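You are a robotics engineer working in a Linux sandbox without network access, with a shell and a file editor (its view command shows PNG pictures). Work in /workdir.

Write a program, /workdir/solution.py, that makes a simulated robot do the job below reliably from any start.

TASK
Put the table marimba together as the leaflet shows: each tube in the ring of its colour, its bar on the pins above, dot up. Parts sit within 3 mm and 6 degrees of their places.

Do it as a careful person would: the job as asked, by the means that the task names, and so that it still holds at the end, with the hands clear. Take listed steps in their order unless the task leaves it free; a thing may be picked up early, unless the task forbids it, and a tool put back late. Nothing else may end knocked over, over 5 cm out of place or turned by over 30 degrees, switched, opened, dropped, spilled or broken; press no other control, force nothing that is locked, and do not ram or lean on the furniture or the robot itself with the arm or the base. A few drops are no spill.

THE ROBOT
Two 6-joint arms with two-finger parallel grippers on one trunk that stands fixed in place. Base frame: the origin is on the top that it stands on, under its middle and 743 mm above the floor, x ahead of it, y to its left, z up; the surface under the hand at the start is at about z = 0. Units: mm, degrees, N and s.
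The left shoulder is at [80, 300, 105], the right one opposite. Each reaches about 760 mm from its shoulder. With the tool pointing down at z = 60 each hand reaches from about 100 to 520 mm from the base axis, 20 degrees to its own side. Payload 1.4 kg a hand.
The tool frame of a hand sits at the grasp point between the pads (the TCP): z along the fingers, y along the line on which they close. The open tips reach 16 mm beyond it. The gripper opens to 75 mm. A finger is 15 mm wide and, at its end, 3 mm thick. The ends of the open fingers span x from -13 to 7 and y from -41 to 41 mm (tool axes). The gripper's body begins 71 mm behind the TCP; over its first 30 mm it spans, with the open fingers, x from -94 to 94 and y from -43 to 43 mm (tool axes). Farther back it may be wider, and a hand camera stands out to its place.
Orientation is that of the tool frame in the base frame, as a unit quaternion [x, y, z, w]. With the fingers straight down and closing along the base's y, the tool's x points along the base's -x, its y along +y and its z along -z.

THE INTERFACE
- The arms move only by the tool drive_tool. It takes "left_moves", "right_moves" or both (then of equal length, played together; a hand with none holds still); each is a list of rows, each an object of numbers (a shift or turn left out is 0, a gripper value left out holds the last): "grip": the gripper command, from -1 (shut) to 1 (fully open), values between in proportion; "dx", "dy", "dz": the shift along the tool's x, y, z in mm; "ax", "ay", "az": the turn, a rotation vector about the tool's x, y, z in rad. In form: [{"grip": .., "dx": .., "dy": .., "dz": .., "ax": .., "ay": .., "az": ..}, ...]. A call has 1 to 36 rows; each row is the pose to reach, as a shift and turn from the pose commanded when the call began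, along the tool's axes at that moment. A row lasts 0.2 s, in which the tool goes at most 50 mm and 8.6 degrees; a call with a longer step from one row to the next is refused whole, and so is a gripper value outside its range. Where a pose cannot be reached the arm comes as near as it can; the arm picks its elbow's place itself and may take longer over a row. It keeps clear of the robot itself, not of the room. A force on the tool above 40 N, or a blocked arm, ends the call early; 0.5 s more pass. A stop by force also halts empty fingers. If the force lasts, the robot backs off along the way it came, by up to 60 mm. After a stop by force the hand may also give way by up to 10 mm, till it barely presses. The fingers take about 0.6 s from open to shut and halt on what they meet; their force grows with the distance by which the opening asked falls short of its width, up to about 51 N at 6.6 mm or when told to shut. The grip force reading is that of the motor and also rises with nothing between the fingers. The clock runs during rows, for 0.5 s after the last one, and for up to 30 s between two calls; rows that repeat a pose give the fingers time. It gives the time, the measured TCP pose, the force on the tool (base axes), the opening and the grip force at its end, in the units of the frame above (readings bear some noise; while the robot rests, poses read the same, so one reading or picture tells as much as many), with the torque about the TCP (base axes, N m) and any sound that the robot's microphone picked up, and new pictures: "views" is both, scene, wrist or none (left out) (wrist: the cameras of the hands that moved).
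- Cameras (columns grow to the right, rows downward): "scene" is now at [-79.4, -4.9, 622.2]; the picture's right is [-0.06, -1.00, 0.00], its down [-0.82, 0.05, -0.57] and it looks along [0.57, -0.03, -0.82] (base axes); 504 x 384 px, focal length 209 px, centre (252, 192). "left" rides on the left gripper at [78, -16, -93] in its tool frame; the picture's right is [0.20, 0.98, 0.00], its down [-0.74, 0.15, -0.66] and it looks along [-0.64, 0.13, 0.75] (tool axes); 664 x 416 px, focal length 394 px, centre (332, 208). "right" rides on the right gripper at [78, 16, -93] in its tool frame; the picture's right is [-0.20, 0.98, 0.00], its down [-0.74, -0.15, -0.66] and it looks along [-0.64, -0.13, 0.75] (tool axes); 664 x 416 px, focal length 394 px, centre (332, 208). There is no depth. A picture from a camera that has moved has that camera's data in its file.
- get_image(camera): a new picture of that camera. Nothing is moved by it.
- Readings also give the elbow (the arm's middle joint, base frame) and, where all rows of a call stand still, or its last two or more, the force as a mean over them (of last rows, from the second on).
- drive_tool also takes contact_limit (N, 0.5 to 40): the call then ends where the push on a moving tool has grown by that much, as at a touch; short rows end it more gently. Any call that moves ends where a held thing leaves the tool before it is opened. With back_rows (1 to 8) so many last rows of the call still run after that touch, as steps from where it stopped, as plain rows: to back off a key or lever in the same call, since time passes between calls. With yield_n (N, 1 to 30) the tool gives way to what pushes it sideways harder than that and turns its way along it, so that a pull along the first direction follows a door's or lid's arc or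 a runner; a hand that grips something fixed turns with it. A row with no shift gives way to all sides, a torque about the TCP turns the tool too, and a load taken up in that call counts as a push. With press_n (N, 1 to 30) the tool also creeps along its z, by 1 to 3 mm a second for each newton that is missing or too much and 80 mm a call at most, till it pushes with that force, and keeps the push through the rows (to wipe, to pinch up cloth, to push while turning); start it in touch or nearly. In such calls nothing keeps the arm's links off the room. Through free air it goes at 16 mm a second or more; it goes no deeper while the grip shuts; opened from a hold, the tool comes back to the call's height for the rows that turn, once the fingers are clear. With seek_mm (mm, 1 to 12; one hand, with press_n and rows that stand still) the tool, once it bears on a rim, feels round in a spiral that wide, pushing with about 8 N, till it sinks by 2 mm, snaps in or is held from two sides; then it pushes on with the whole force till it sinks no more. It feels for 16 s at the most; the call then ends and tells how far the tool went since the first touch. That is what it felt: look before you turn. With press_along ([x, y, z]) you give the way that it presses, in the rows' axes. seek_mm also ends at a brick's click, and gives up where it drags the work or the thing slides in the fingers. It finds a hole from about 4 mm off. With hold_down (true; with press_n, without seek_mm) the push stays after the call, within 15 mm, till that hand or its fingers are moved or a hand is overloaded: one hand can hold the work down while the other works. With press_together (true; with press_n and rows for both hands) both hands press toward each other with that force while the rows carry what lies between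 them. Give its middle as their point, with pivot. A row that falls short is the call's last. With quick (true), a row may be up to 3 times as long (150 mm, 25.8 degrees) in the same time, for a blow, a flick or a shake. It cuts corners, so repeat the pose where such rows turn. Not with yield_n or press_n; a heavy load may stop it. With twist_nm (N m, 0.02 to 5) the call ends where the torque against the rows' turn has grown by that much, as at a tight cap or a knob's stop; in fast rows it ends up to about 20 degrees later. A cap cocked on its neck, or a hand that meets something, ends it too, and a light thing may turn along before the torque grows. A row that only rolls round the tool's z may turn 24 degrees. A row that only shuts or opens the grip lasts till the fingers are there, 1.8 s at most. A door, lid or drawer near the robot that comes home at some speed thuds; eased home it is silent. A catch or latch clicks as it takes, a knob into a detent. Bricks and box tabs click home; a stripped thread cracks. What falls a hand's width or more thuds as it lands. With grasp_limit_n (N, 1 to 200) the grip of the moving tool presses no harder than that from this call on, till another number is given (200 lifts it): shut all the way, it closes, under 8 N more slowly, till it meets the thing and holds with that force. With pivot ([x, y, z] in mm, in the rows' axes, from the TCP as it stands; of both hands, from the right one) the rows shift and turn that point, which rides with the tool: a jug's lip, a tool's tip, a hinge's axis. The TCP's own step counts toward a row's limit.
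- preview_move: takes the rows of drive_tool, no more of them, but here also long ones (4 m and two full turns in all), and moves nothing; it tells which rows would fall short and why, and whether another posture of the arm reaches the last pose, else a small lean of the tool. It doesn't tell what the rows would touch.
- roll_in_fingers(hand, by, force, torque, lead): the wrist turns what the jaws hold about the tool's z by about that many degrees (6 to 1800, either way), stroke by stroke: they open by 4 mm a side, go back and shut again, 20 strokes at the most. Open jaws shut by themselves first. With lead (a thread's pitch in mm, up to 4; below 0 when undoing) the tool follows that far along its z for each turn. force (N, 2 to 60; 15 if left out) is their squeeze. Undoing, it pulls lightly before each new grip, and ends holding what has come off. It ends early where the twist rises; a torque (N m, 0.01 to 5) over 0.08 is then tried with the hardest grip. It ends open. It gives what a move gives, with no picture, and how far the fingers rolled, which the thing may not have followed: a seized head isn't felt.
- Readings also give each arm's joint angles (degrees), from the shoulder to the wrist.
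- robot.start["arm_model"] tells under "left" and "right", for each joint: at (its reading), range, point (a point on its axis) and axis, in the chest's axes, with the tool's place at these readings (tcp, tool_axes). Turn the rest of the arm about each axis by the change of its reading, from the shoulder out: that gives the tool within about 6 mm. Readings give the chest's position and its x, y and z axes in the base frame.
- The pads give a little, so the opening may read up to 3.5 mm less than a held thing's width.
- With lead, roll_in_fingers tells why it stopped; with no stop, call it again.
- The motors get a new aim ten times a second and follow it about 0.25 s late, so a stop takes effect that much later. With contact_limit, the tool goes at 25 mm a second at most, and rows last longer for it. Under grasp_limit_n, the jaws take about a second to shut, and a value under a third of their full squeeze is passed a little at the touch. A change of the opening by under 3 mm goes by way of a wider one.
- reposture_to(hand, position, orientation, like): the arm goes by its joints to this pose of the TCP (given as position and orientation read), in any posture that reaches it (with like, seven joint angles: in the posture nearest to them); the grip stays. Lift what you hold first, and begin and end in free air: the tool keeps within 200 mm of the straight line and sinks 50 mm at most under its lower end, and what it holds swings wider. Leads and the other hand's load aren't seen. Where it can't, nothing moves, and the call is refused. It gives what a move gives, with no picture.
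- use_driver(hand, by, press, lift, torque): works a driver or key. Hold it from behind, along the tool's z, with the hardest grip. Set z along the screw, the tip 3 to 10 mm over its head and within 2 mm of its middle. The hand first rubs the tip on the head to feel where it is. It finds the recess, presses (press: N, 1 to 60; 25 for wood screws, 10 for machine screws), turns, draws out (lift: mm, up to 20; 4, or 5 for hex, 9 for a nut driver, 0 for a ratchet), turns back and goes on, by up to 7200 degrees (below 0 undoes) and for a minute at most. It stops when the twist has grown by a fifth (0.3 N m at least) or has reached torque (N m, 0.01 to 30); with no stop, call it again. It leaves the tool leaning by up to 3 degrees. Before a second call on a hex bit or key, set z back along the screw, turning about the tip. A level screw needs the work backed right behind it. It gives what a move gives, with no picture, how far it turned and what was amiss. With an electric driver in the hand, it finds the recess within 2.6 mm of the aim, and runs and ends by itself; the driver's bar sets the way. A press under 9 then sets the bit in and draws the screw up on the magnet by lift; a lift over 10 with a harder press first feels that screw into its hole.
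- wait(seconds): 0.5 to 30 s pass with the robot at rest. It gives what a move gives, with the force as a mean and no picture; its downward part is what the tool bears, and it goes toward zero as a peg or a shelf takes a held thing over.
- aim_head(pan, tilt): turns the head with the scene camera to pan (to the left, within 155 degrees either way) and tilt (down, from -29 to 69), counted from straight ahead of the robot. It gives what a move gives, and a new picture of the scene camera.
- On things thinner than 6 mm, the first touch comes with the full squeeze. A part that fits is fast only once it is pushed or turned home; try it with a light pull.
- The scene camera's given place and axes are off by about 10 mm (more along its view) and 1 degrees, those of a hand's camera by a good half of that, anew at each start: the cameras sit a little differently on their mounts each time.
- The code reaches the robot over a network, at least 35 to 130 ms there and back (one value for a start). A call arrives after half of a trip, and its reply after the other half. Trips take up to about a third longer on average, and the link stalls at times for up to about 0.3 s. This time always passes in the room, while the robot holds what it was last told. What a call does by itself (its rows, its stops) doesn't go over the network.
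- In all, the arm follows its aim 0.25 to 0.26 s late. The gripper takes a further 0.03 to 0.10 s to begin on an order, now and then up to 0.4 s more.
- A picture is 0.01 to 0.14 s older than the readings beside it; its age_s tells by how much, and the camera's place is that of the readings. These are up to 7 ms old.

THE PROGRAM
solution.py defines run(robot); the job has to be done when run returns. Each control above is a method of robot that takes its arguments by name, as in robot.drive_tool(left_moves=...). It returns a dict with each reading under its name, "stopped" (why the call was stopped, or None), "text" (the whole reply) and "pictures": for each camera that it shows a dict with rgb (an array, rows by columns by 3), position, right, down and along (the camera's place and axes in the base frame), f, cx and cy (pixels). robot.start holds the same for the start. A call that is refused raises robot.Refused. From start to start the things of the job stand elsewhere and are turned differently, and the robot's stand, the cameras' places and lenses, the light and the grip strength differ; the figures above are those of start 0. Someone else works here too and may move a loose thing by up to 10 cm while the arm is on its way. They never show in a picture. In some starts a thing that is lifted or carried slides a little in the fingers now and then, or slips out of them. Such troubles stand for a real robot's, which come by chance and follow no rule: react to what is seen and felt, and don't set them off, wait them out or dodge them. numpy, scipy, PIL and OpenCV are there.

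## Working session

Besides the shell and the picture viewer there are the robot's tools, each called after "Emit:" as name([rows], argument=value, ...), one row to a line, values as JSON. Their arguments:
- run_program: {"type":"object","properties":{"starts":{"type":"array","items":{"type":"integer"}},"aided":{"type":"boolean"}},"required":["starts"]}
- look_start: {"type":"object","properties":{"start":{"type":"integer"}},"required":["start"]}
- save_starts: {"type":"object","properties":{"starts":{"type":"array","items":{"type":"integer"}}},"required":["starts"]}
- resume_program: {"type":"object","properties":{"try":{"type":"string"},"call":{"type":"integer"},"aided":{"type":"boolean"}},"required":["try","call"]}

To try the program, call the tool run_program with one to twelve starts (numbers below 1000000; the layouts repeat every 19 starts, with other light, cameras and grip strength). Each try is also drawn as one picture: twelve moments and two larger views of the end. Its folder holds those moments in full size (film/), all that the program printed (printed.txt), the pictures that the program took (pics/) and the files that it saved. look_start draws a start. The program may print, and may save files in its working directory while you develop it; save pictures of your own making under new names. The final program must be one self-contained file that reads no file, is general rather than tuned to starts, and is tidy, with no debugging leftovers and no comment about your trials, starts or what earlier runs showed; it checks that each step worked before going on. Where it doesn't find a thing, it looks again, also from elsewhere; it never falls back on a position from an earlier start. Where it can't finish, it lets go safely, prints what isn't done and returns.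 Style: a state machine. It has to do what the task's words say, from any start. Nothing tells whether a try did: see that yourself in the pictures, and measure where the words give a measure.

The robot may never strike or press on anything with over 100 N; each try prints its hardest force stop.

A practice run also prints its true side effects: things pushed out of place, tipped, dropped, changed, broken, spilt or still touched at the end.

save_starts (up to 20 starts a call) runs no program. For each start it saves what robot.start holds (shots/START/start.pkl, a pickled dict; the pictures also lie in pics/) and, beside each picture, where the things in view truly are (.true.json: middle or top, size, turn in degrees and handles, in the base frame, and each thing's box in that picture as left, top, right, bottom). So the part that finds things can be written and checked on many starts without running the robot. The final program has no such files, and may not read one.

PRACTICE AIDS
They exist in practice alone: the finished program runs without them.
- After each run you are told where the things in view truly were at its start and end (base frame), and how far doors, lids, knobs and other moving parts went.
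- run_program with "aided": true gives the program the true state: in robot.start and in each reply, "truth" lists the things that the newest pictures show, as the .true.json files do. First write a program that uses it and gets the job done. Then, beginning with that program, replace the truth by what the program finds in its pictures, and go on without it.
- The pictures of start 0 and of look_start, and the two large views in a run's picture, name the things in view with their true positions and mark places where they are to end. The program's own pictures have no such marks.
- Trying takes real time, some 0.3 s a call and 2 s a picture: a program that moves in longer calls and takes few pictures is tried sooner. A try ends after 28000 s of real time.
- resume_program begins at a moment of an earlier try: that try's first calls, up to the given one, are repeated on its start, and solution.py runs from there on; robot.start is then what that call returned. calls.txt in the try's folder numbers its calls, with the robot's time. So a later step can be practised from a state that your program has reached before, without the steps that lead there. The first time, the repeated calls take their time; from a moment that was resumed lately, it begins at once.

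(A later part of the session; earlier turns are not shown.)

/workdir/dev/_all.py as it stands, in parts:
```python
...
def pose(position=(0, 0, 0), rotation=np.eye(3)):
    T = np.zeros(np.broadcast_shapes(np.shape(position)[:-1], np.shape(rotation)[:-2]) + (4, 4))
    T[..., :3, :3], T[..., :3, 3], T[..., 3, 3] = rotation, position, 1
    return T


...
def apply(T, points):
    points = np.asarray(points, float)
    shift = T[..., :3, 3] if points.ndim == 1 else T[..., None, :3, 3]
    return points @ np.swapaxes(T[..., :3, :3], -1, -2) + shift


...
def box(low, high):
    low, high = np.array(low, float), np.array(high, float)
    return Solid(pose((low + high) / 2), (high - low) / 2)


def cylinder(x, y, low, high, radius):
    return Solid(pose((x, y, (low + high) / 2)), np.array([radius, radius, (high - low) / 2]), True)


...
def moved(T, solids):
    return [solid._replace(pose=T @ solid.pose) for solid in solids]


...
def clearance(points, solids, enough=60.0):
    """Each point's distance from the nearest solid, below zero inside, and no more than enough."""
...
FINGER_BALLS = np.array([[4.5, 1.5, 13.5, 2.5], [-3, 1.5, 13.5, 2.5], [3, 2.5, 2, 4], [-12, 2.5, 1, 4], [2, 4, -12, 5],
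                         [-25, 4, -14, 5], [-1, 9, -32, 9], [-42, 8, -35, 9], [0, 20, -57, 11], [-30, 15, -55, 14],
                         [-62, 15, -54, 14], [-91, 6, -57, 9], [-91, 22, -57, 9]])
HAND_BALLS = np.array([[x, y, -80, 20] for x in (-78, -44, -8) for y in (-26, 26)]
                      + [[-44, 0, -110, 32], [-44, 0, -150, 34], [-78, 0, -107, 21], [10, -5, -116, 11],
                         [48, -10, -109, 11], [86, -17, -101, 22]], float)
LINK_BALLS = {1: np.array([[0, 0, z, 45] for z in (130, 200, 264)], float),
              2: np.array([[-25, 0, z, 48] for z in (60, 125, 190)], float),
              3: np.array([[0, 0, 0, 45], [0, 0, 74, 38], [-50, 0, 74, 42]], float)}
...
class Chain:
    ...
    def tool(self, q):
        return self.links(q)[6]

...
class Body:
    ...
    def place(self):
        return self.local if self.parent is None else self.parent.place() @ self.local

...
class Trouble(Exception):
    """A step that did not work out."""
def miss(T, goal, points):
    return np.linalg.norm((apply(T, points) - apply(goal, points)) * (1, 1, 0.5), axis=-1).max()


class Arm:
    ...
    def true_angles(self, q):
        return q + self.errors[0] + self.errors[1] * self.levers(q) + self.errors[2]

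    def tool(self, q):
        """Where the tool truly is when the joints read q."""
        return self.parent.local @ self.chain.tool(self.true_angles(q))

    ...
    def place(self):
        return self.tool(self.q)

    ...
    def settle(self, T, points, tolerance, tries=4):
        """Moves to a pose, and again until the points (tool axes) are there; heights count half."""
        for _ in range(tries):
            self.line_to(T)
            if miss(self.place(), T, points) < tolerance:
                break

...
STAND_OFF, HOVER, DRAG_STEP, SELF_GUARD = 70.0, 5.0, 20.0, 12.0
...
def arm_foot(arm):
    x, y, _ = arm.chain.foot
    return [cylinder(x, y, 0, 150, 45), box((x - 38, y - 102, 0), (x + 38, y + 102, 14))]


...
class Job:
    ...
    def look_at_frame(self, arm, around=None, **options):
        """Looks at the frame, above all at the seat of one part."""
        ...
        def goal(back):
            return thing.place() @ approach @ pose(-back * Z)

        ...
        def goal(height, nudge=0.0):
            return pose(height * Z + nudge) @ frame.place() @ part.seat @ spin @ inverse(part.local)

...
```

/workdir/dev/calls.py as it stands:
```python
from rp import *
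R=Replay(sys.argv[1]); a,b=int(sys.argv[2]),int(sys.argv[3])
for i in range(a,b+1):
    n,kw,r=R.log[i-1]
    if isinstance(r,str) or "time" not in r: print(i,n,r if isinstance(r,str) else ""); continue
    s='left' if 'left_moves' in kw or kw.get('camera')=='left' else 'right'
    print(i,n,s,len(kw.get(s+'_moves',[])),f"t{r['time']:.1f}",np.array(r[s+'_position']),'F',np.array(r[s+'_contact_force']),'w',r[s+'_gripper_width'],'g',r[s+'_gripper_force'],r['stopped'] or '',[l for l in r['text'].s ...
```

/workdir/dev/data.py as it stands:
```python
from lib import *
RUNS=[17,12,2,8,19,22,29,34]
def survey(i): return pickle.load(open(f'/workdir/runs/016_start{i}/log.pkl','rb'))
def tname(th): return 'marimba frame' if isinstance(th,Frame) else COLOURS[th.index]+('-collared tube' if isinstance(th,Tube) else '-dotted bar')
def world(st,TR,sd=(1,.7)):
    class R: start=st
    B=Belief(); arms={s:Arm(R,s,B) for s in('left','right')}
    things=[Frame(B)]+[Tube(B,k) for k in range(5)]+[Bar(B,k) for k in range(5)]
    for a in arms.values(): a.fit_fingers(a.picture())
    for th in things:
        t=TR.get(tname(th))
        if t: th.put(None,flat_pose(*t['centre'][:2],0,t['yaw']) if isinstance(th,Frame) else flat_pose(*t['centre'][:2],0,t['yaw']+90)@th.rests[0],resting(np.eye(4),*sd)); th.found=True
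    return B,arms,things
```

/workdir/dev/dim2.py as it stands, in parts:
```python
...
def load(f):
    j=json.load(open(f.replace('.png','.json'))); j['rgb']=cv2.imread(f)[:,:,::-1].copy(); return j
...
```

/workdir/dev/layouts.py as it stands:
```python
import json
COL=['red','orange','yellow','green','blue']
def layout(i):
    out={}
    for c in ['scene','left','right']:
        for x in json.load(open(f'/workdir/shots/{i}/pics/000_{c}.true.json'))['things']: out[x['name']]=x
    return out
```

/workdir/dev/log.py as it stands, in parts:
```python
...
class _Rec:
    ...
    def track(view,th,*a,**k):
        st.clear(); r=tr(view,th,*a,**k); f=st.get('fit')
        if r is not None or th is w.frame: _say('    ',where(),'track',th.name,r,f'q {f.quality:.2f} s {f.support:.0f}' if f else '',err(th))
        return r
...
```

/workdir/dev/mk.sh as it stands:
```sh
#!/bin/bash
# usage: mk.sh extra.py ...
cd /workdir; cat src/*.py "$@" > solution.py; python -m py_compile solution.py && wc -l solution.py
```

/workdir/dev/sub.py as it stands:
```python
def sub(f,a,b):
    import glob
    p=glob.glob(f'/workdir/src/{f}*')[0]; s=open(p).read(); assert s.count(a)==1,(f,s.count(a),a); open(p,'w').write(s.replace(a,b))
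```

View /workdir/view/b.png

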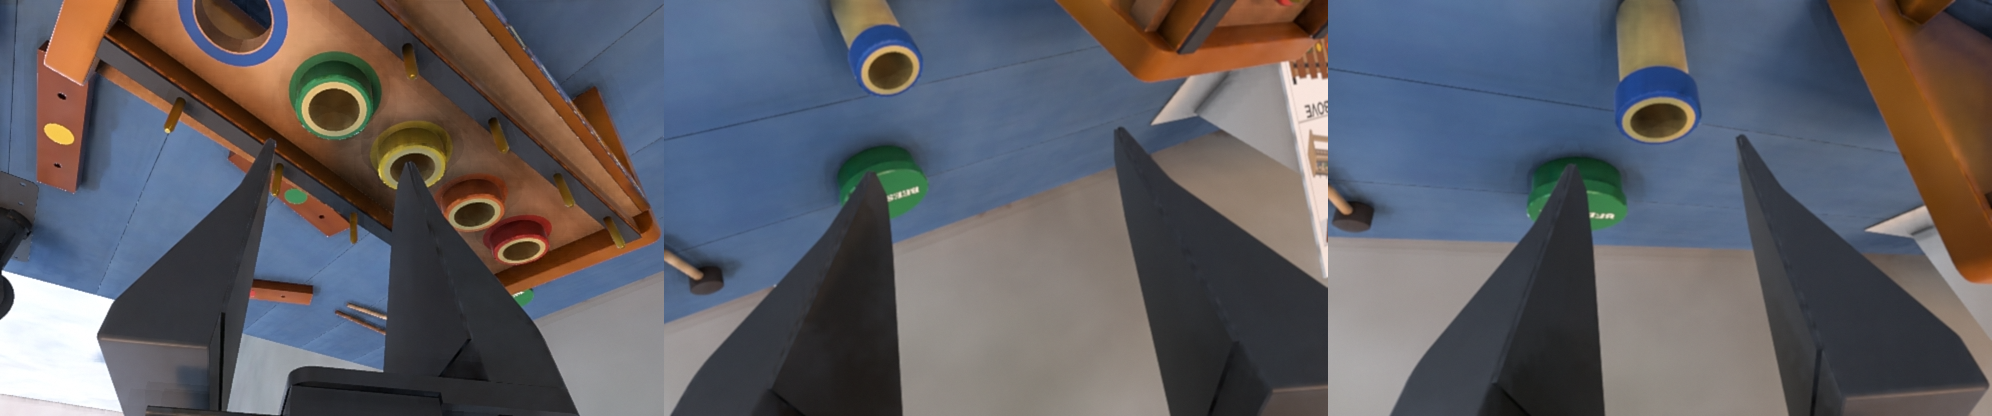

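```bash
cd /workdir/dev; cat > ed.py <<'E'
from sub import sub
sub('70','''        if miss(arm.place(), goal(0), self.FINGERTIPS) > 4:
            self.planner.snags.append(goal(0))
            raise Trouble(f"the fingers do not get around the {thing.name}")
        arm.settle(goal(0), self.FINGERTIPS, 1.2, 2)
''','''        if miss(arm.place(), goal(0), self.FINGERTIPS) < 6:
            arm.settle(goal(0), self.FINGERTIPS, 1.2, 3)
        if miss(arm.place(), goal(0), self.FINGERTIPS) > 3.5:
            self.planner.snags.append(goal(0))
            raise Trouble(f"the fingers do not get around the {thing.name}")
''')
sub('70','''        for _ in range(3):
            (cost,), (spin,)''','''        for attempt in range(4):
            (cost,), (spin,)''')
sub('70','''            if not work.track(view, frame):
                self.look_at_frame(arm, around=part, then=arm.q, height=115.0)
''','''            seen = work.track(view, frame)
            if seen is False or seen is None and attempt == 0:
                self.look_at_frame(arm, around=part, then=arm.q, height=115.0)
''')
sub('55','''def arm_foot(arm):
    x, y, _ = arm.chain.foot
    return [cylinder(x, y, 0, 150, 45), box((x - 38, y - 102, 0), (x + 38, y + 102, 14))]
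''','''def arm_foot(arm, plate=14.0):
    x, y, _ = arm.chain.foot
    return [cylinder(x, y, 0, 150, 45), box((x - 38, y - 102, 0), (x + 38, y + 102, plate))]
''')
sub('55','''def arm_balls(arm, q, opening, load=None):
    """Centres and radii of the balls that cover the arm and what it holds; those of the hand come first."""
    links = [arm.parent.local @ T for T in arm.chain.links(arm.true_angles(q))]
    finger = FINGER_BALLS + [0, opening / 2, 0, 0]
    hand = [finger, finger * [1, -1, 1, 1], HAND_BALLS * [1, arm.chain.sign, 1, 1]]
    if load is not None:
        hand.append(np.c_[apply(load.local, load.balls[:, :3]), load.balls[:, 3]])
    groups = [(links[6], np.vstack(hand))] + [(links[j], LINK_BALLS[j]) for j in (3, 2, 1)]
''','''def hand_balls(arm, opening, load=None):
    finger = FINGER_BALLS + [0, opening / 2, 0, 0]
    held = [] if load is None else [np.c_[apply(load.local, load.balls[:, :3]), load.balls[:, 3]]]
    return np.vstack([finger, finger * [1, -1, 1, 1], HAND_BALLS * [1, arm.chain.sign, 1, 1], *held])


def arm_balls(arm, q, opening, load=None):
    """Centres and radii of the balls that cover the arm and what it holds; those of the hand come first."""
    links = [arm.parent.local @ T for T in arm.chain.links(arm.true_angles(q))]
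    groups = [(links[6], hand_balls(arm, opening, load))] + [(links[j], LINK_BALLS[j]) for j in (3, 2, 1)]
''')
sub('55','''    """For each posture, the gaps to the nearest obstacle and to the table."""
    centres, radii = arm_balls(arm, q, opening, load)
    gaps = (clearance(centres, obstacles, 90.0) - radii).min(axis=-1)
    hand, sizes = centres[..., :-6, :], radii[:-6]
    own = clearance(hand, arm_foot(arm), 120.0) - sizes - SELF_GUARD
    upper_arm = np.linalg.norm(hand[..., None, :] - centres[..., None, -3:-1, :], axis=-1) - sizes[:, None] - 48
    gaps = np.minimum(gaps, np.minimum(own.min(axis=-1), upper_arm.min(axis=(-1, -2))))
    return gaps, (hand[..., 2] - sizes).min(axis=-1)
''','''    """For each posture, the gaps to the nearest obstacle and to the table.

    The robot keeps its hands, where it reads them to be, well off its feet; that counts as an obstacle too.
    """
    centres, radii = arm_balls(arm, q, opening, load)
    gaps = (clearance(centres, obstacles, 90.0) - radii).min(axis=-1)
    hand, sizes = centres[..., :-9, :], radii[:-9]
    as_read = apply(arm.chain.tool(q), hand_balls(arm, opening, load)[:, :3])
    guard = arm_foot(arm, GUARD_HEIGHT)
    feet = clearance(as_read, guard + moved(pose(-2 * arm.chain.foot[1] * Y), guard), 120.0) - sizes - GUARD_GAP
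    hand, sizes = centres[..., :-6, :], radii[:-6]
    upper_arm = np.linalg.norm(hand[..., None, :] - centres[..., None, -3:-1, :], axis=-1) - sizes[:, None] - 48
    gaps = np.minimum(gaps, np.minimum(feet.min(axis=-1), upper_arm.min(axis=(-1, -2))))
    return gaps, (hand[..., 2] - sizes).min(axis=-1)
''')
sub('55','''    hand, sizes = centres[..., :-9, :], radii[:-9]
    as_read = apply(arm.chain.tool(q), hand_balls(arm, opening, load)[:, :3])
    guard = arm_foot(arm, GUARD_HEIGHT)
    feet = clearance(as_read, guard + moved(pose(-2 * arm.chain.foot[1] * Y), guard), 120.0) - sizes - GUARD_GAP
''','''    as_read = apply(arm.chain.tool(q), hand_balls(arm, opening, load)[:, :3])
    guard = arm_foot(arm, GUARD_HEIGHT)
    feet = clearance(as_read, guard + moved(pose(-2 * arm.chain.foot[1] * Y), guard), 120.0) - radii[:-9] - GUARD_GAP
''')
sub('55','STAND_OFF, HOVER, DRAG_STEP, SELF_GUARD = 70.0, 5.0, 20.0, 12.0','STAND_OFF, HOVER, DRAG_STEP = 70.0, 5.0, 20.0\nGUARD_HEIGHT, GUARD_GAP = 45.0, 10.0')
sub('70','MOST_STEPS, MOST_TROUBLES = 110, 4','MOST_STEPS, MOST_TROUBLES = 130, 6')
E
python ed.py; cat pl1.py | head -50; cd ..; dev/mk.sh dev/log.py
```

```text
from lib import *
from layouts import layout
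import data
EXTRA={}
def full_layout(i):
    L={}
    for k in range(i%19,59,19): L.update(layout(k))
    for k in data.RUNS:
        if k%19==i%19: L.update(data.survey(k)[1][-1]['truth'])
    return L
def truth_work(i):
    w=Workplace(type('R',(),dict(start=start(i)))); L=full_layout(i)
    for a in w.arms: a.q=a.PARKED.copy()
    for th in w.things:
        t=L.get(data.tname(th))
        if t: th.local=flat_pose(*t['centre'][:2],0,t['yaw']) if th is w.frame else flat_pose(*t['centre'][:2],0,t['yaw']+90)@th.rests[0]; th.found=True; w.footholds.append(th.local[:3,3])
    tin=L.get('beeswax tin lid') or dict(centre=[660,-40],yaw=-90); Wl=flat_pose(*tin['centre'][:2],0,tin['yaw']+90); t=L.get('leaflet')
    P=flat_pose(*t['centre'][:2],0,t['yaw']+90) if t else Wl@pose((-30,590,0))
    w.fences=moved(Wl@pose((160,0,0)),[box((-10,-3000,0),(500,3000,1500))])+moved(P@pose((-96,0,0))@turned(Y,20),[box((-8,-230,-10),(130,230,300))])
    tb=w.table; tb.seen[:]=True; G=apply(inverse(Wl),tb.GRID); tb.bare[:]=(G[...,0]<160)&(G[...,0]>-740)&(G[...,1]>-420)&(G[...,1]<880)&(np.hypot(G[...,0],G[...,1])>45)&~((abs(G[...,0]+20)<115)&(abs(G[...,1]+205)<40))
    return w
if __name__=='__main__':
  for i in map(int,sys.argv[1:]):
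    w=truth_work(i); P=Planner(w); t=time.time(); F=w.frame.place(); rc=P.reach_cost(F); out=[f'{i}: reach {rc:.1f}']
    missing=[p for p in w.parts if not p.found]
    for p in missing: p.local=pose((2000,2000,0))
    if rc>5:
        d=P.drag(); out.append(f'DRAG {d.cost:.1f}')
        if np.isfinite(d.cost):
            out.append(f'{d.arm.side} n{len(d.poses)-1} yaw{wrap(yaw_of(d.poses[-1])-yaw_of(F)):.0f} r{P.reach_cost(d.poses[-1]):.1f} ({time.time()-t:.0f}s)')
            for p in P.in_the_way(d.poses):
                e=P.relay(p,d.poses[-1],P.swept(d.poses)); out.append(f'[{p.name} {e.cost:.0f}]')
                if np.isfinite(e.cost): p.local=e.spot
            w.frame.local=F=d.poses[-1]
    for p in w.parts:
        if p in missing: out.append('?')
        else:
            e=P.direct(p); s=''
            if e.cost>18:
                e2=P.relay(p,F,[]); s=f'{e.cost:.0f}~{e2.cost:.0f}>'
                if e2.cost<e.cost: p.local=e2.spot; e=P.direct(p)
            out.append(s+(f'{e.arm.side[0].upper()}{e.cost:.0f}/p{angle_between(e.grasp[:3,2],-Z):.0f}' if np.isfinite(e.cost) else 'FAIL'))
        p.put(w.frame,p.seat,spread(1,1)); p.found=True; w.frame.seated.append(p)
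    print(*out,f'{time.time()-t:.0f}s',flush=True)
2208 solution.py
```

```bash
cd /workdir/dev; nproc; seq 0 18 | OMP_NUM_THREADS=1 xargs -P 4 -n 1 python pl1.py 2>&1 | sort -n | cut -c1-200
```

```text
2
0: reach inf DRAG 7.8 right n8 yaw-6 r1.7 (27s) [yellow bar 6] 18~9>R7/p20 R5/p15 R5/p15 L6/p25 R4/p10 R5/p20 R8/p15 R4/p15 R4/p15 R8/p10 71s
1: reach 9.6 DRAG 8.0 right n8 yaw28 r1.9 (12s) L8/p25 L7/p25 L4/p15 L4/p10 R5/p20 R18/p40 L4/p15 L3/p15 L6/p10 L3/p10 27s
2: reach 1.8 L5/p20 R6/p25 L5/p20 L8/p25 R4/p10 L4/p15 L11/p20 R5/p20 R9/p15 inf~6>R4/p15 28s
3: reach 1.8 L7/p25 R6/p25 L5/p15 L4/p10 L5/p15 R10/p20 L5/p15 L5/p15 inf~4>L3/p15 L3/p10 25s
4: reach inf DRAG 7.8 right n13 yaw0 r1.3 (34s) [blue bar 4] R10/p30 R5/p15 L6/p25 L6/p20 R4/p15 R6/p20 L7/p30 R5/p10 R4/p15 R4/p15 61s
5: reach 1.3 L6/p20 L5/p15 L5/p15 L6/p20 R5/p20 L17/p35 L7/p15 L15/p30 L5/p20 L4/p15 13s
6: reach 2.7 L11/p30 R8/p30 L5/p15 L4/p15 R4/p15 R16/p40 L6/p15 R6/p25 R4/p20 L3/p15 14s
7: reach 1.2 L12/p35 ? L5/p20 ? R7/p25 R7/p15 L16/p40 R4/p20 19~11>R5/p25 L4/p10 30s
8: reach inf DRAG 11.7 left n11 yaw7 r1.6 (25s) [orange tube 6] [red bar 5] [green bar 5] L5/p20 L5/p15 L8/p10 L5/p20 L6/p20 L4/p10 L3/p15 L4/p15 L4/p15 L6/p20 69s
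9: reach 1.9 ? L6/p15 L4/p15 ? R4/p15 R6/p25 L5/p15 R4/p20 R4/p15 L3/p15 9s
10: reach 3.0 L8/p25 R15/p45 L4/p15 L4/p10 L5/p20 L11/p35 L7/p25 R9/p40 L9/p15 L4/p15 17s
11: reach 1.3 ? R9/p35 R15/p45 L6/p15 R4/p15 L16/p30 L3/p15 L4/p15 R13/p35 L6/p25 15s
12: reach 2.3 L6/p25 L5/p20 L6/p15 inf~9>L5/p15 L10/p30 R5/p25 L5/p15 R18/p40 L7/p25 L8/p20 44s
13: reach 1.9 L5/p20 R5/p20 L4/p15 L5/p15 ? R3/p15 L3/p15 R3/p15 R4/p20 L6/p15 9s
14: reach inf DRAG 7.7 right n8 yaw6 r1.9 (33s) [yellow bar 5] ? R6/p20 L6/p25 L6/p20 R4/p10 R5/p20 R5/p20 L5/p25 R3/p15 L4/p20 51s
15: reach 1.2 L6/p20 R5/p20 L5/p20 L6/p25 R4/p15 R3/p15 L8/p25 R4/p10 R4/p10 inf~11>R6/p15 27s
16: reach inf DRAG 10.9 left n14 yaw-9 r1.8 (32s) [red tube 6] [orange bar 7] L5/p20 R5/p20 L4/p15 L5/p15 R6/p20 R6/p15 L4/p10 R4/p15 L6/p20 L5/p15 48s
17: reach 1.9 29~21>L7/p25 L5/p20 L6/p20 L4/p15 L8/p20 L5/p20 L8/p20 L3/p15 L3/p15 L3/p15 24s
18: reach 3.7 L5/p20 R5/p20 L5/p20 L6/p20 R7/p25 R3/p15 L4/p15 R5/p20 R5/p25 L10/p35 11s
```

Emit:
run_program(starts=[6,7,11,12,13,14], aided=true)

```text
start 6: the program ran to its end; ended at 665 s after 244 calls; force stops 0; side effects: none; picture: runs/027_start6/film.png
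truly, at the start (base frame, mm): marimba frame middle [329.0, 47.0, 81.0], turned 177.0 degrees; red-collared tube middle [95.0, 151.0, 53.0], turned 128.0 degrees; red-dotted bar middle [298.0, -287.0, 8.0], turned 102.0 degrees; orange-collared tube middle [496.0, -119.0, 47.0], turned 76.0 degrees; orange-dotted bar middle [273.0, 201.0, 8.0], turned -88.0 degrees; yellow-collared tube middle [164.0, 428.0, 40.0], turned 80.0 degrees; yellow-dotted bar middle [254.0, -393.0, 8.0], turned -90.0 degrees; green-collared tube middle [532.0, 194.0, 35.0], turned -152.0 degrees; green-dotted bar middle [258.0, -151.0, 8.0], turned 1.0 degrees; blue-collared tube middle [358.0, -105.0, 31.0], turned 92.0 degrees; blue-dotted bar middle [269.0, 332.0, 8.0], turned 70.0 degrees; beeswax tin lid middle [660.0, -240.0, 27.0], turned -90.0 degrees; leaflet middle [685.0, 334.0, 133.0], turned -86.0 degrees; beeswax tin middle [660.0, -240.0, 15.0], turned -90.0 degrees; marimba mallet middle [640.0, -420.0, 11.0], turned -86.0 degrees; marimba mallet middle [640.0, -470.0, 11.0], turned -95.0 degrees
truly, at the end (base frame, mm): marimba frame middle [329.0, 47.0, 81.0], turned 177.0 degrees; red-dotted bar middle [440.0, 41.0, 149.0], turned 177.0 degrees; orange-collared tube middle [385.0, 45.0, 91.0], turned 114.0 degrees; orange-dotted bar middle [385.0, 43.0, 149.0], turned -3.0 degrees; yellow-collared tube middle [328.0, 46.0, 99.0], turned -77.0 degrees; yellow-dotted bar middle [329.0, 47.0, 149.0], turned -3.0 degrees; green-collared tube middle [272.0, 50.0, 103.0], turned 156.0 degrees; green-dotted bar middle [273.0, 49.0, 149.0], turned -3.0 degrees; blue-dotted bar middle [217.0, 53.0, 149.0], turned -3.0 degrees
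[244 665s] The marimba is put together.

start 7: the program ran to its end; ended at 761 s after 296 calls; force stops 0; side effects: none; picture: runs/027_start7/film.png
truly, at the start (base frame, mm): marimba frame middle [306.0, 0.0, 81.0], turned 104.0 degrees; red-collared tube middle [468.0, 258.0, 53.0], turned 166.0 degrees; red-dotted bar middle [498.0, -1.0, 8.0], turned -171.0 degrees; orange-dotted bar middle [302.0, 238.0, 8.0], turned -90.0 degrees; yellow-collared tube middle [482.0, 376.0, 40.0], turned -102.0 degrees; yellow-dotted bar middle [423.0, -359.0, 8.0], turned -75.0 degrees; green-dotted bar middle [77.0, -161.0, 8.0], turned 86.0 degrees; blue-collared tube middle [278.0, -257.0, 31.0], turned 34.0 degrees; blue-dotted bar middle [310.0, 353.0, 8.0], turned 80.0 degrees; leaflet middle [663.0, 294.0, 133.0], turned -86.0 degrees; beeswax tin lid middle [660.0, -240.0, 27.0], turned -90.0 degrees; beeswax tin middle [660.0, -240.0, 15.0], turned -90.0 degrees; marimba mallet middle [640.0, -420.0, 11.0], turned -86.0 degrees; marimba mallet middle [640.0, -470.0, 11.0], turned -95.0 degrees
truly, at the end (base frame, mm): marimba frame middle [306.0, 0.0, 81.0], turned 104.0 degrees; red-collared tube middle [332.0, -108.0, 85.0], turned 141.0 degrees; red-dotted bar middle [333.0, -107.0, 149.0], turned 104.0 degrees; orange-collared tube middle [319.0, -54.0, 91.0], turned -96.0 degrees; orange-dotted bar middle [320.0, -55.0, 149.0], turned -76.0 degrees; yellow-collared tube middle [306.0, 0.0, 99.0], turned -128.0 degrees; yellow-dotted bar middle [306.0, 0.0, 149.0], turned -76.0 degrees; green-collared tube middle [293.0, 54.0, 103.0], turned -90.0 degrees; green-dotted bar middle [294.0, 56.0, 149.0], turned 104.0 degrees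; blue-dotted bar middle [279.0, 109.0, 149.0], turned 104.0 degrees
slid red bar 4mm 10deg True
slid blue bar 4mm 1deg True
slid blue bar 3mm 2deg True
[296 761s] The marimba is put together.

start 11: the program ran to its end; ended at 651 s after 240 calls; force stops 0; side effects: none; picture: runs/027_start11/film.png
truly, at the start (base frame, mm): marimba frame middle [319.0, 69.0, 81.0], turned -102.0 degrees; red-dotted bar middle [520.0, -28.0, 8.0], turned -25.0 degrees; orange-collared tube middle [323.0, -231.0, 47.0], turned 118.0 degrees; orange-dotted bar middle [446.0, 364.0, 8.0], turned -93.0 degrees; yellow-collared tube middle [165.0, 269.0, 40.0], turned 25.0 degrees; yellow-dotted bar middle [77.0, -134.0, 8.0], turned -41.0 degrees; green-collared tube middle [284.0, 300.0, 35.0], turned 70.0 degrees; green-dotted bar middle [287.0, -147.0, 8.0], turned -86.0 degrees; blue-collared tube middle [203.0, -376.0, 31.0], turned 105.0 degrees; blue-dotted bar middle [155.0, 440.0, 8.0], turned -176.0 degrees; leaflet middle [685.0, 422.0, 133.0], turned -85.0 degrees; marimba mallet middle [640.0, -320.0, 11.0], turned -86.0 degrees; beeswax tin lid middle [660.0, -140.0, 27.0], turned -90.0 degrees; beeswax tin middle [660.0, -140.0, 15.0], turned -90.0 degrees; marimba mallet middle [640.0, -370.0, 11.0], turned -95.0 degrees
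truly, at the end (base frame, mm): marimba frame middle [319.0, 69.0, 81.0], turned -102.0 degrees; red-collared tube middle [343.0, 179.0, 85.0], turned -73.0 degrees; red-dotted bar middle [341.0, 178.0, 149.0], turned 78.0 degrees; orange-collared tube middle [331.0, 123.0, 91.0], turned 149.0 degrees; orange-dotted bar middle [331.0, 123.0, 149.0], turned -102.0 degrees; yellow-dotted bar middle [318.0, 69.0, 149.0], turned 78.0 degrees; green-dotted bar middle [307.0, 16.0, 149.0], turned -102.0 degrees; blue-collared tube middle [296.0, -40.0, 107.0], turned -159.0 degrees; blue-dotted bar middle [295.0, -40.0, 149.0], turned 78.0 degrees
slid red bar 6mm 3deg True
slid yellow bar 1mm 6deg True
slid green bar 4mm 0deg True
slid green bar 1mm 5deg True
[240 651s] The marimba is put together.

start 12: the program ran to its end; ended at 714 s after 266 calls; force stops 0; side effects: none; picture: runs/027_start12/film.png
truly, at the start (base frame, mm): marimba frame middle [290.0, 153.0, 81.0], turned -1.0 degrees; red-collared tube middle [357.0, 622.0, 53.0], turned 51.0 degrees; red-dotted bar middle [414.0, -325.0, 8.0], turned 63.0 degrees; orange-collared tube middle [210.0, -115.0, 47.0], turned 16.0 degrees; orange-dotted bar middle [356.0, 342.0, 8.0], turned -32.0 degrees; yellow-dotted bar middle [555.0, 4.0, 8.0], turned -160.0 degrees; green-collared tube middle [162.0, 308.0, 35.0], turned -55.0 degrees; green-dotted bar middle [400.0, -53.0, 8.0], turned -94.0 degrees; blue-collared tube middle [369.0, -153.0, 31.0], turned 13.0 degrees; blue-dotted bar middle [303.0, 716.0, 8.0], turned -113.0 degrees; marimba mallet middle [640.0, -270.0, 11.0], turned -95.0 degrees; marimba mallet middle [640.0, -220.0, 11.0], turned -86.0 degrees;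 leaflet middle [620.0, 567.0, 133.0], turned -87.0 degrees; beeswax tin lid middle [660.0, -40.0, 27.0], turned -90.0 degrees; beeswax tin middle [660.0, -40.0, 15.0], turned -90.0 degrees
truly, at the end (base frame, mm): marimba frame middle [290.0, 153.0, 81.0], turned -1.0 degrees; red-collared tube middle [178.0, 155.0, 85.0], turned -47.0 degrees; red-dotted bar middle [178.0, 156.0, 149.0], turned 179.0 degrees; orange-dotted bar middle [234.0, 154.0, 149.0], turned 179.0 degrees; yellow-dotted bar middle [290.0, 154.0, 149.0], turned 179.0 degrees; green-collared tube middle [346.0, 152.0, 103.0], turned -14.0 degrees; green-dotted bar middle [347.0, 153.0, 149.0], turned 179.0 degrees; blue-collared tube middle [402.0, 150.0, 107.0], turned 20.0 degrees; blue-dotted bar middle [401.0, 150.0, 149.0], turned 179.0 degrees
[266 714s] The marimba is put together.

start 13: the program ran to its end; ended at 672 s after 260 calls; force stops 0; side effects: none; picture: runs/027_start13/film.png
truly, at the start (base frame, mm): marimba frame middle [247.0, 30.0, 81.0], turned -9.0 degrees; red-collared tube middle [365.0, 400.0, 53.0], turned 86.0 degrees; red-dotted bar middle [535.0, -109.0, 8.0], turned 115.0 degrees; orange-collared tube middle [425.0, -266.0, 47.0], turned -131.0 degrees; orange-dotted bar middle [330.0, 210.0, 8.0], turned -78.0 degrees; yellow-collared tube middle [220.0, 337.0, 40.0], turned -40.0 degrees; yellow-dotted bar middle [228.0, -559.0, 8.0], turned 59.0 degrees; green-collared tube middle [289.0, 336.0, 35.0], turned 23.0 degrees; green-dotted bar middle [239.0, -240.0, 8.0], turned -7.0 degrees; blue-dotted bar middle [240.0, 491.0, 8.0], turned -57.0 degrees; leaflet middle [602.0, 269.0, 133.0], turned -99.0 degrees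; beeswax tin lid middle [660.0, -240.0, 27.0], turned -90.0 degrees; beeswax tin middle [660.0, -240.0, 15.0], turned -90.0 degrees; marimba mallet middle [640.0, -420.0, 11.0], turned -86.0 degrees
truly, at the end (base frame, mm): marimba frame middle [247.0, 30.0, 81.0], turned -9.0 degrees; red-collared tube middle [136.0, 47.0, 85.0], turned 9.0 degrees; red-dotted bar middle [135.0, 47.0, 149.0], turned 171.0 degrees; orange-collared tube middle [191.0, 39.0, 91.0], turned -67.0 degrees; orange-dotted bar middle [192.0, 39.0, 149.0], turned 171.0 degrees; yellow-collared tube middle [247.0, 29.0, 99.0], turned -100.0 degrees; yellow-dotted bar middle [246.0, 30.0, 149.0], turned 171.0 degrees; green-dotted bar middle [301.0, 20.0, 149.0], turned -9.0 degrees; blue-collared tube middle [358.0, 13.0, 107.0], turned 158.0 degrees; blue-dotted bar middle [357.0, 12.0, 149.0], turned 171.0 degrees; leaflet middle [602.0, 269.0, 133.0], turned -99.0 degrees
[260 672s] The marimba is put together.

start 14: the program ran to its end; ended at 348 s after 80 calls; force stops 0; side effects: none; picture: runs/027_start14/film.png
truly, at the start (base frame, mm): marimba frame middle [450.0, -81.0, 81.0], turned 176.0 degrees; red-dotted bar middle [247.0, -302.0, 8.0], turned 102.0 degrees; orange-collared tube middle [413.0, -404.0, 47.0], turned -155.0 degrees; orange-dotted bar middle [154.0, 173.0, 8.0], turned 17.0 degrees; yellow-collared tube middle [359.0, 458.0, 40.0], turned -138.0 degrees; yellow-dotted bar middle [171.0, -121.0, 8.0], turned -148.0 degrees; green-collared tube middle [192.0, 307.0, 35.0], turned -160.0 degrees; green-dotted bar middle [519.0, -250.0, 8.0], turned 107.0 degrees; blue-dotted bar middle [321.0, 324.0, 8.0], turned 95.0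 degrees; leaflet middle [576.0, 350.0, 133.0], turned -92.0 degrees; beeswax tin lid middle [660.0, -240.0, 27.0], turned -90.0 degrees; beeswax tin middle [660.0, -240.0, 15.0], turned -90.0 degrees; marimba mallet middle [640.0, -420.0, 11.0], turned -86.0 degrees; marimba mallet middle [640.0, -470.0, 11.0], turned -95.0 degrees
truly, at the end (base frame, mm): marimba frame middle [267.0, -70.0, 81.0], turned 175.0 degrees; red-collared tube middle [328.0, 267.0, 17.0], turned 85.0 degrees; red-dotted bar middle [247.0, -302.0, 8.0], turned 102.0 degrees; orange-collared tube middle [413.0, -404.0, 47.0], turned -155.0 degrees; orange-dotted bar middle [154.0, 173.0, 8.0], turned 17.0 degrees; yellow-collared tube middle [359.0, 458.0, 40.0], turned -138.0 degrees; yellow-dotted bar middle [321.0, 178.0, 8.0], turned -115.0 degrees; green-collared tube middle [192.0, 307.0, 35.0], turned -160.0 degrees; green-dotted bar middle [519.0, -250.0, 8.0], turned 107.0 degrees; blue-collared tube middle [201.0, -447.0, 31.0], turned 132.0 degrees; blue-dotted bar middle [321.0, 324.0, 8.0], turned 95.0 degrees; leaflet middle [576.0, 350.0, 133.0], turned -92.0 degrees
[69 304s] seat: the left arm was stopped: stopped in row 13 (left hand): DROP
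[75 323s] choose: no hand can take the red tube to its place
[76 328s] choose: no hand can take the red tube to its place
[77 332s] choose: no hand can take the red tube to its place
[78 337s] choose: no hand can take the red tube to its place
[79 342s] choose: no hand can take the red tube to its place
[80 348s] choose: no hand can take the red tube to its place
[80 348s] Not in place: red tube, orange tube, yellow tube, green tube, blue tube, red bar, orange bar, yellow bar, green bar, blue bar
```

```bash
cd /workdir/dev; tail -45 ../runs/027_start14/trace.txt | cut -c1-140; python calls.py 027_start14 66 70
```

```text
     [60 286s] track yellow tube True q 0.93 s 64 err [-2.7  3.3 -0.5]
     [61 290s] track red tube True q 1.00 s 113 err [-2.3  2.8  0. ]
     [64 294s] track red tube True q 0.94 s 135 err [-2.2  3.1 -0. ]
[68 300s] seat
!! [69 304s] seat: the left arm was stopped: stopped in row 13 (left hand): the held thing left the tool; the commanded pose is now the meas
[69 304s] recover
[70 305s] survey
     [72 310s] track frame True q 0.73 s 114 err [1.3 0.6 0. ] yaw 0.1
[72 310s] choose
[72 310s] search
     [73 316s] track frame None  err [1.3 0.6 0. ] yaw 0.1
     [73 316s] track yellow tube True q 0.92 s 70 err [-2.1  2.8 -0.5]
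     [73 316s] FOUND red tube q 1.00 s 89 err [-0.8  1.4 -0.1]
[73 316s] choose
[73 316s] survey
     [75 323s] track frame True q 0.73 s 115 err [1.1 0.7 0. ] yaw 0.1
[75 323s] choose
!! [75 323s] choose: no hand can take the red tube to its place
[75 323s] recover
[75 323s] survey
     [76 328s] track frame True q 0.73 s 115 err [1.  0.8 0. ] yaw 0.1
[76 328s] choose
!! [76 328s] choose: no hand can take the red tube to its place
[76 328s] recover
[76 328s] survey
     [77 332s] track frame True q 0.74 s 115 err [0.9 0.8 0. ] yaw 0.1
[77 332s] choose
!! [77 332s] choose: no hand can take the red tube to its place
[77 332s] recover
[77 332s] survey
     [78 337s] track frame True q 0.73 s 115 err [0.8 0.9 0. ] yaw 0.2
[78 337s] choose
!! [78 337s] choose: no hand can take the red tube to its place
[78 337s] recover
[78 337s] survey
     [79 342s] track frame True q 0.73 s 115 err [0.8 0.9 0. ] yaw 0.2
[79 342s] choose
!! [79 342s] choose: no hand can take the red tube to its place
[79 342s] recover
[79 342s] survey
     [80 348s] track frame True q 0.73 s 115 err [0.7 0.9 0. ] yaw 0.2
[80 348s] choose
!! [80 348s] choose: no hand can take the red tube to its place
[80 348s] recover
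!! [80 348s] Not in place: red tube, orange tube, yellow tube, green tube, blue tube, red bar, orange bar, yellow bar, green bar, blue bar
66 drive_tool left 4 t296.8 [277.8 444.3  93.2] F [0.6 0.2 0.1] w 49.9 g 0.2  
67 drive_tool left 5 t298.6 [277.6 444.7  93.3] F [-1.  -0.6  0.5] w 34.1 g 57.9  
68 drive_tool left 5 t300.2 [276.3 443.7 120.5] F [ 0.1  1.5 -2.3] w 34.1 g 58.3  
69 drive_tool left 23 t303.5 [414.4 190.1 243.4] F [ 0.7 -1.   0.2] w 0.0 g 41.7 stopped in row 13 (left hand): the held thing left the tool; the commanded pose is now the measured one 
70 drive_tool left 5 t305.4 [414.8 192.2 243.2] F [-0.8 -0.2  0.1] w 31.7 g 0.0  
```

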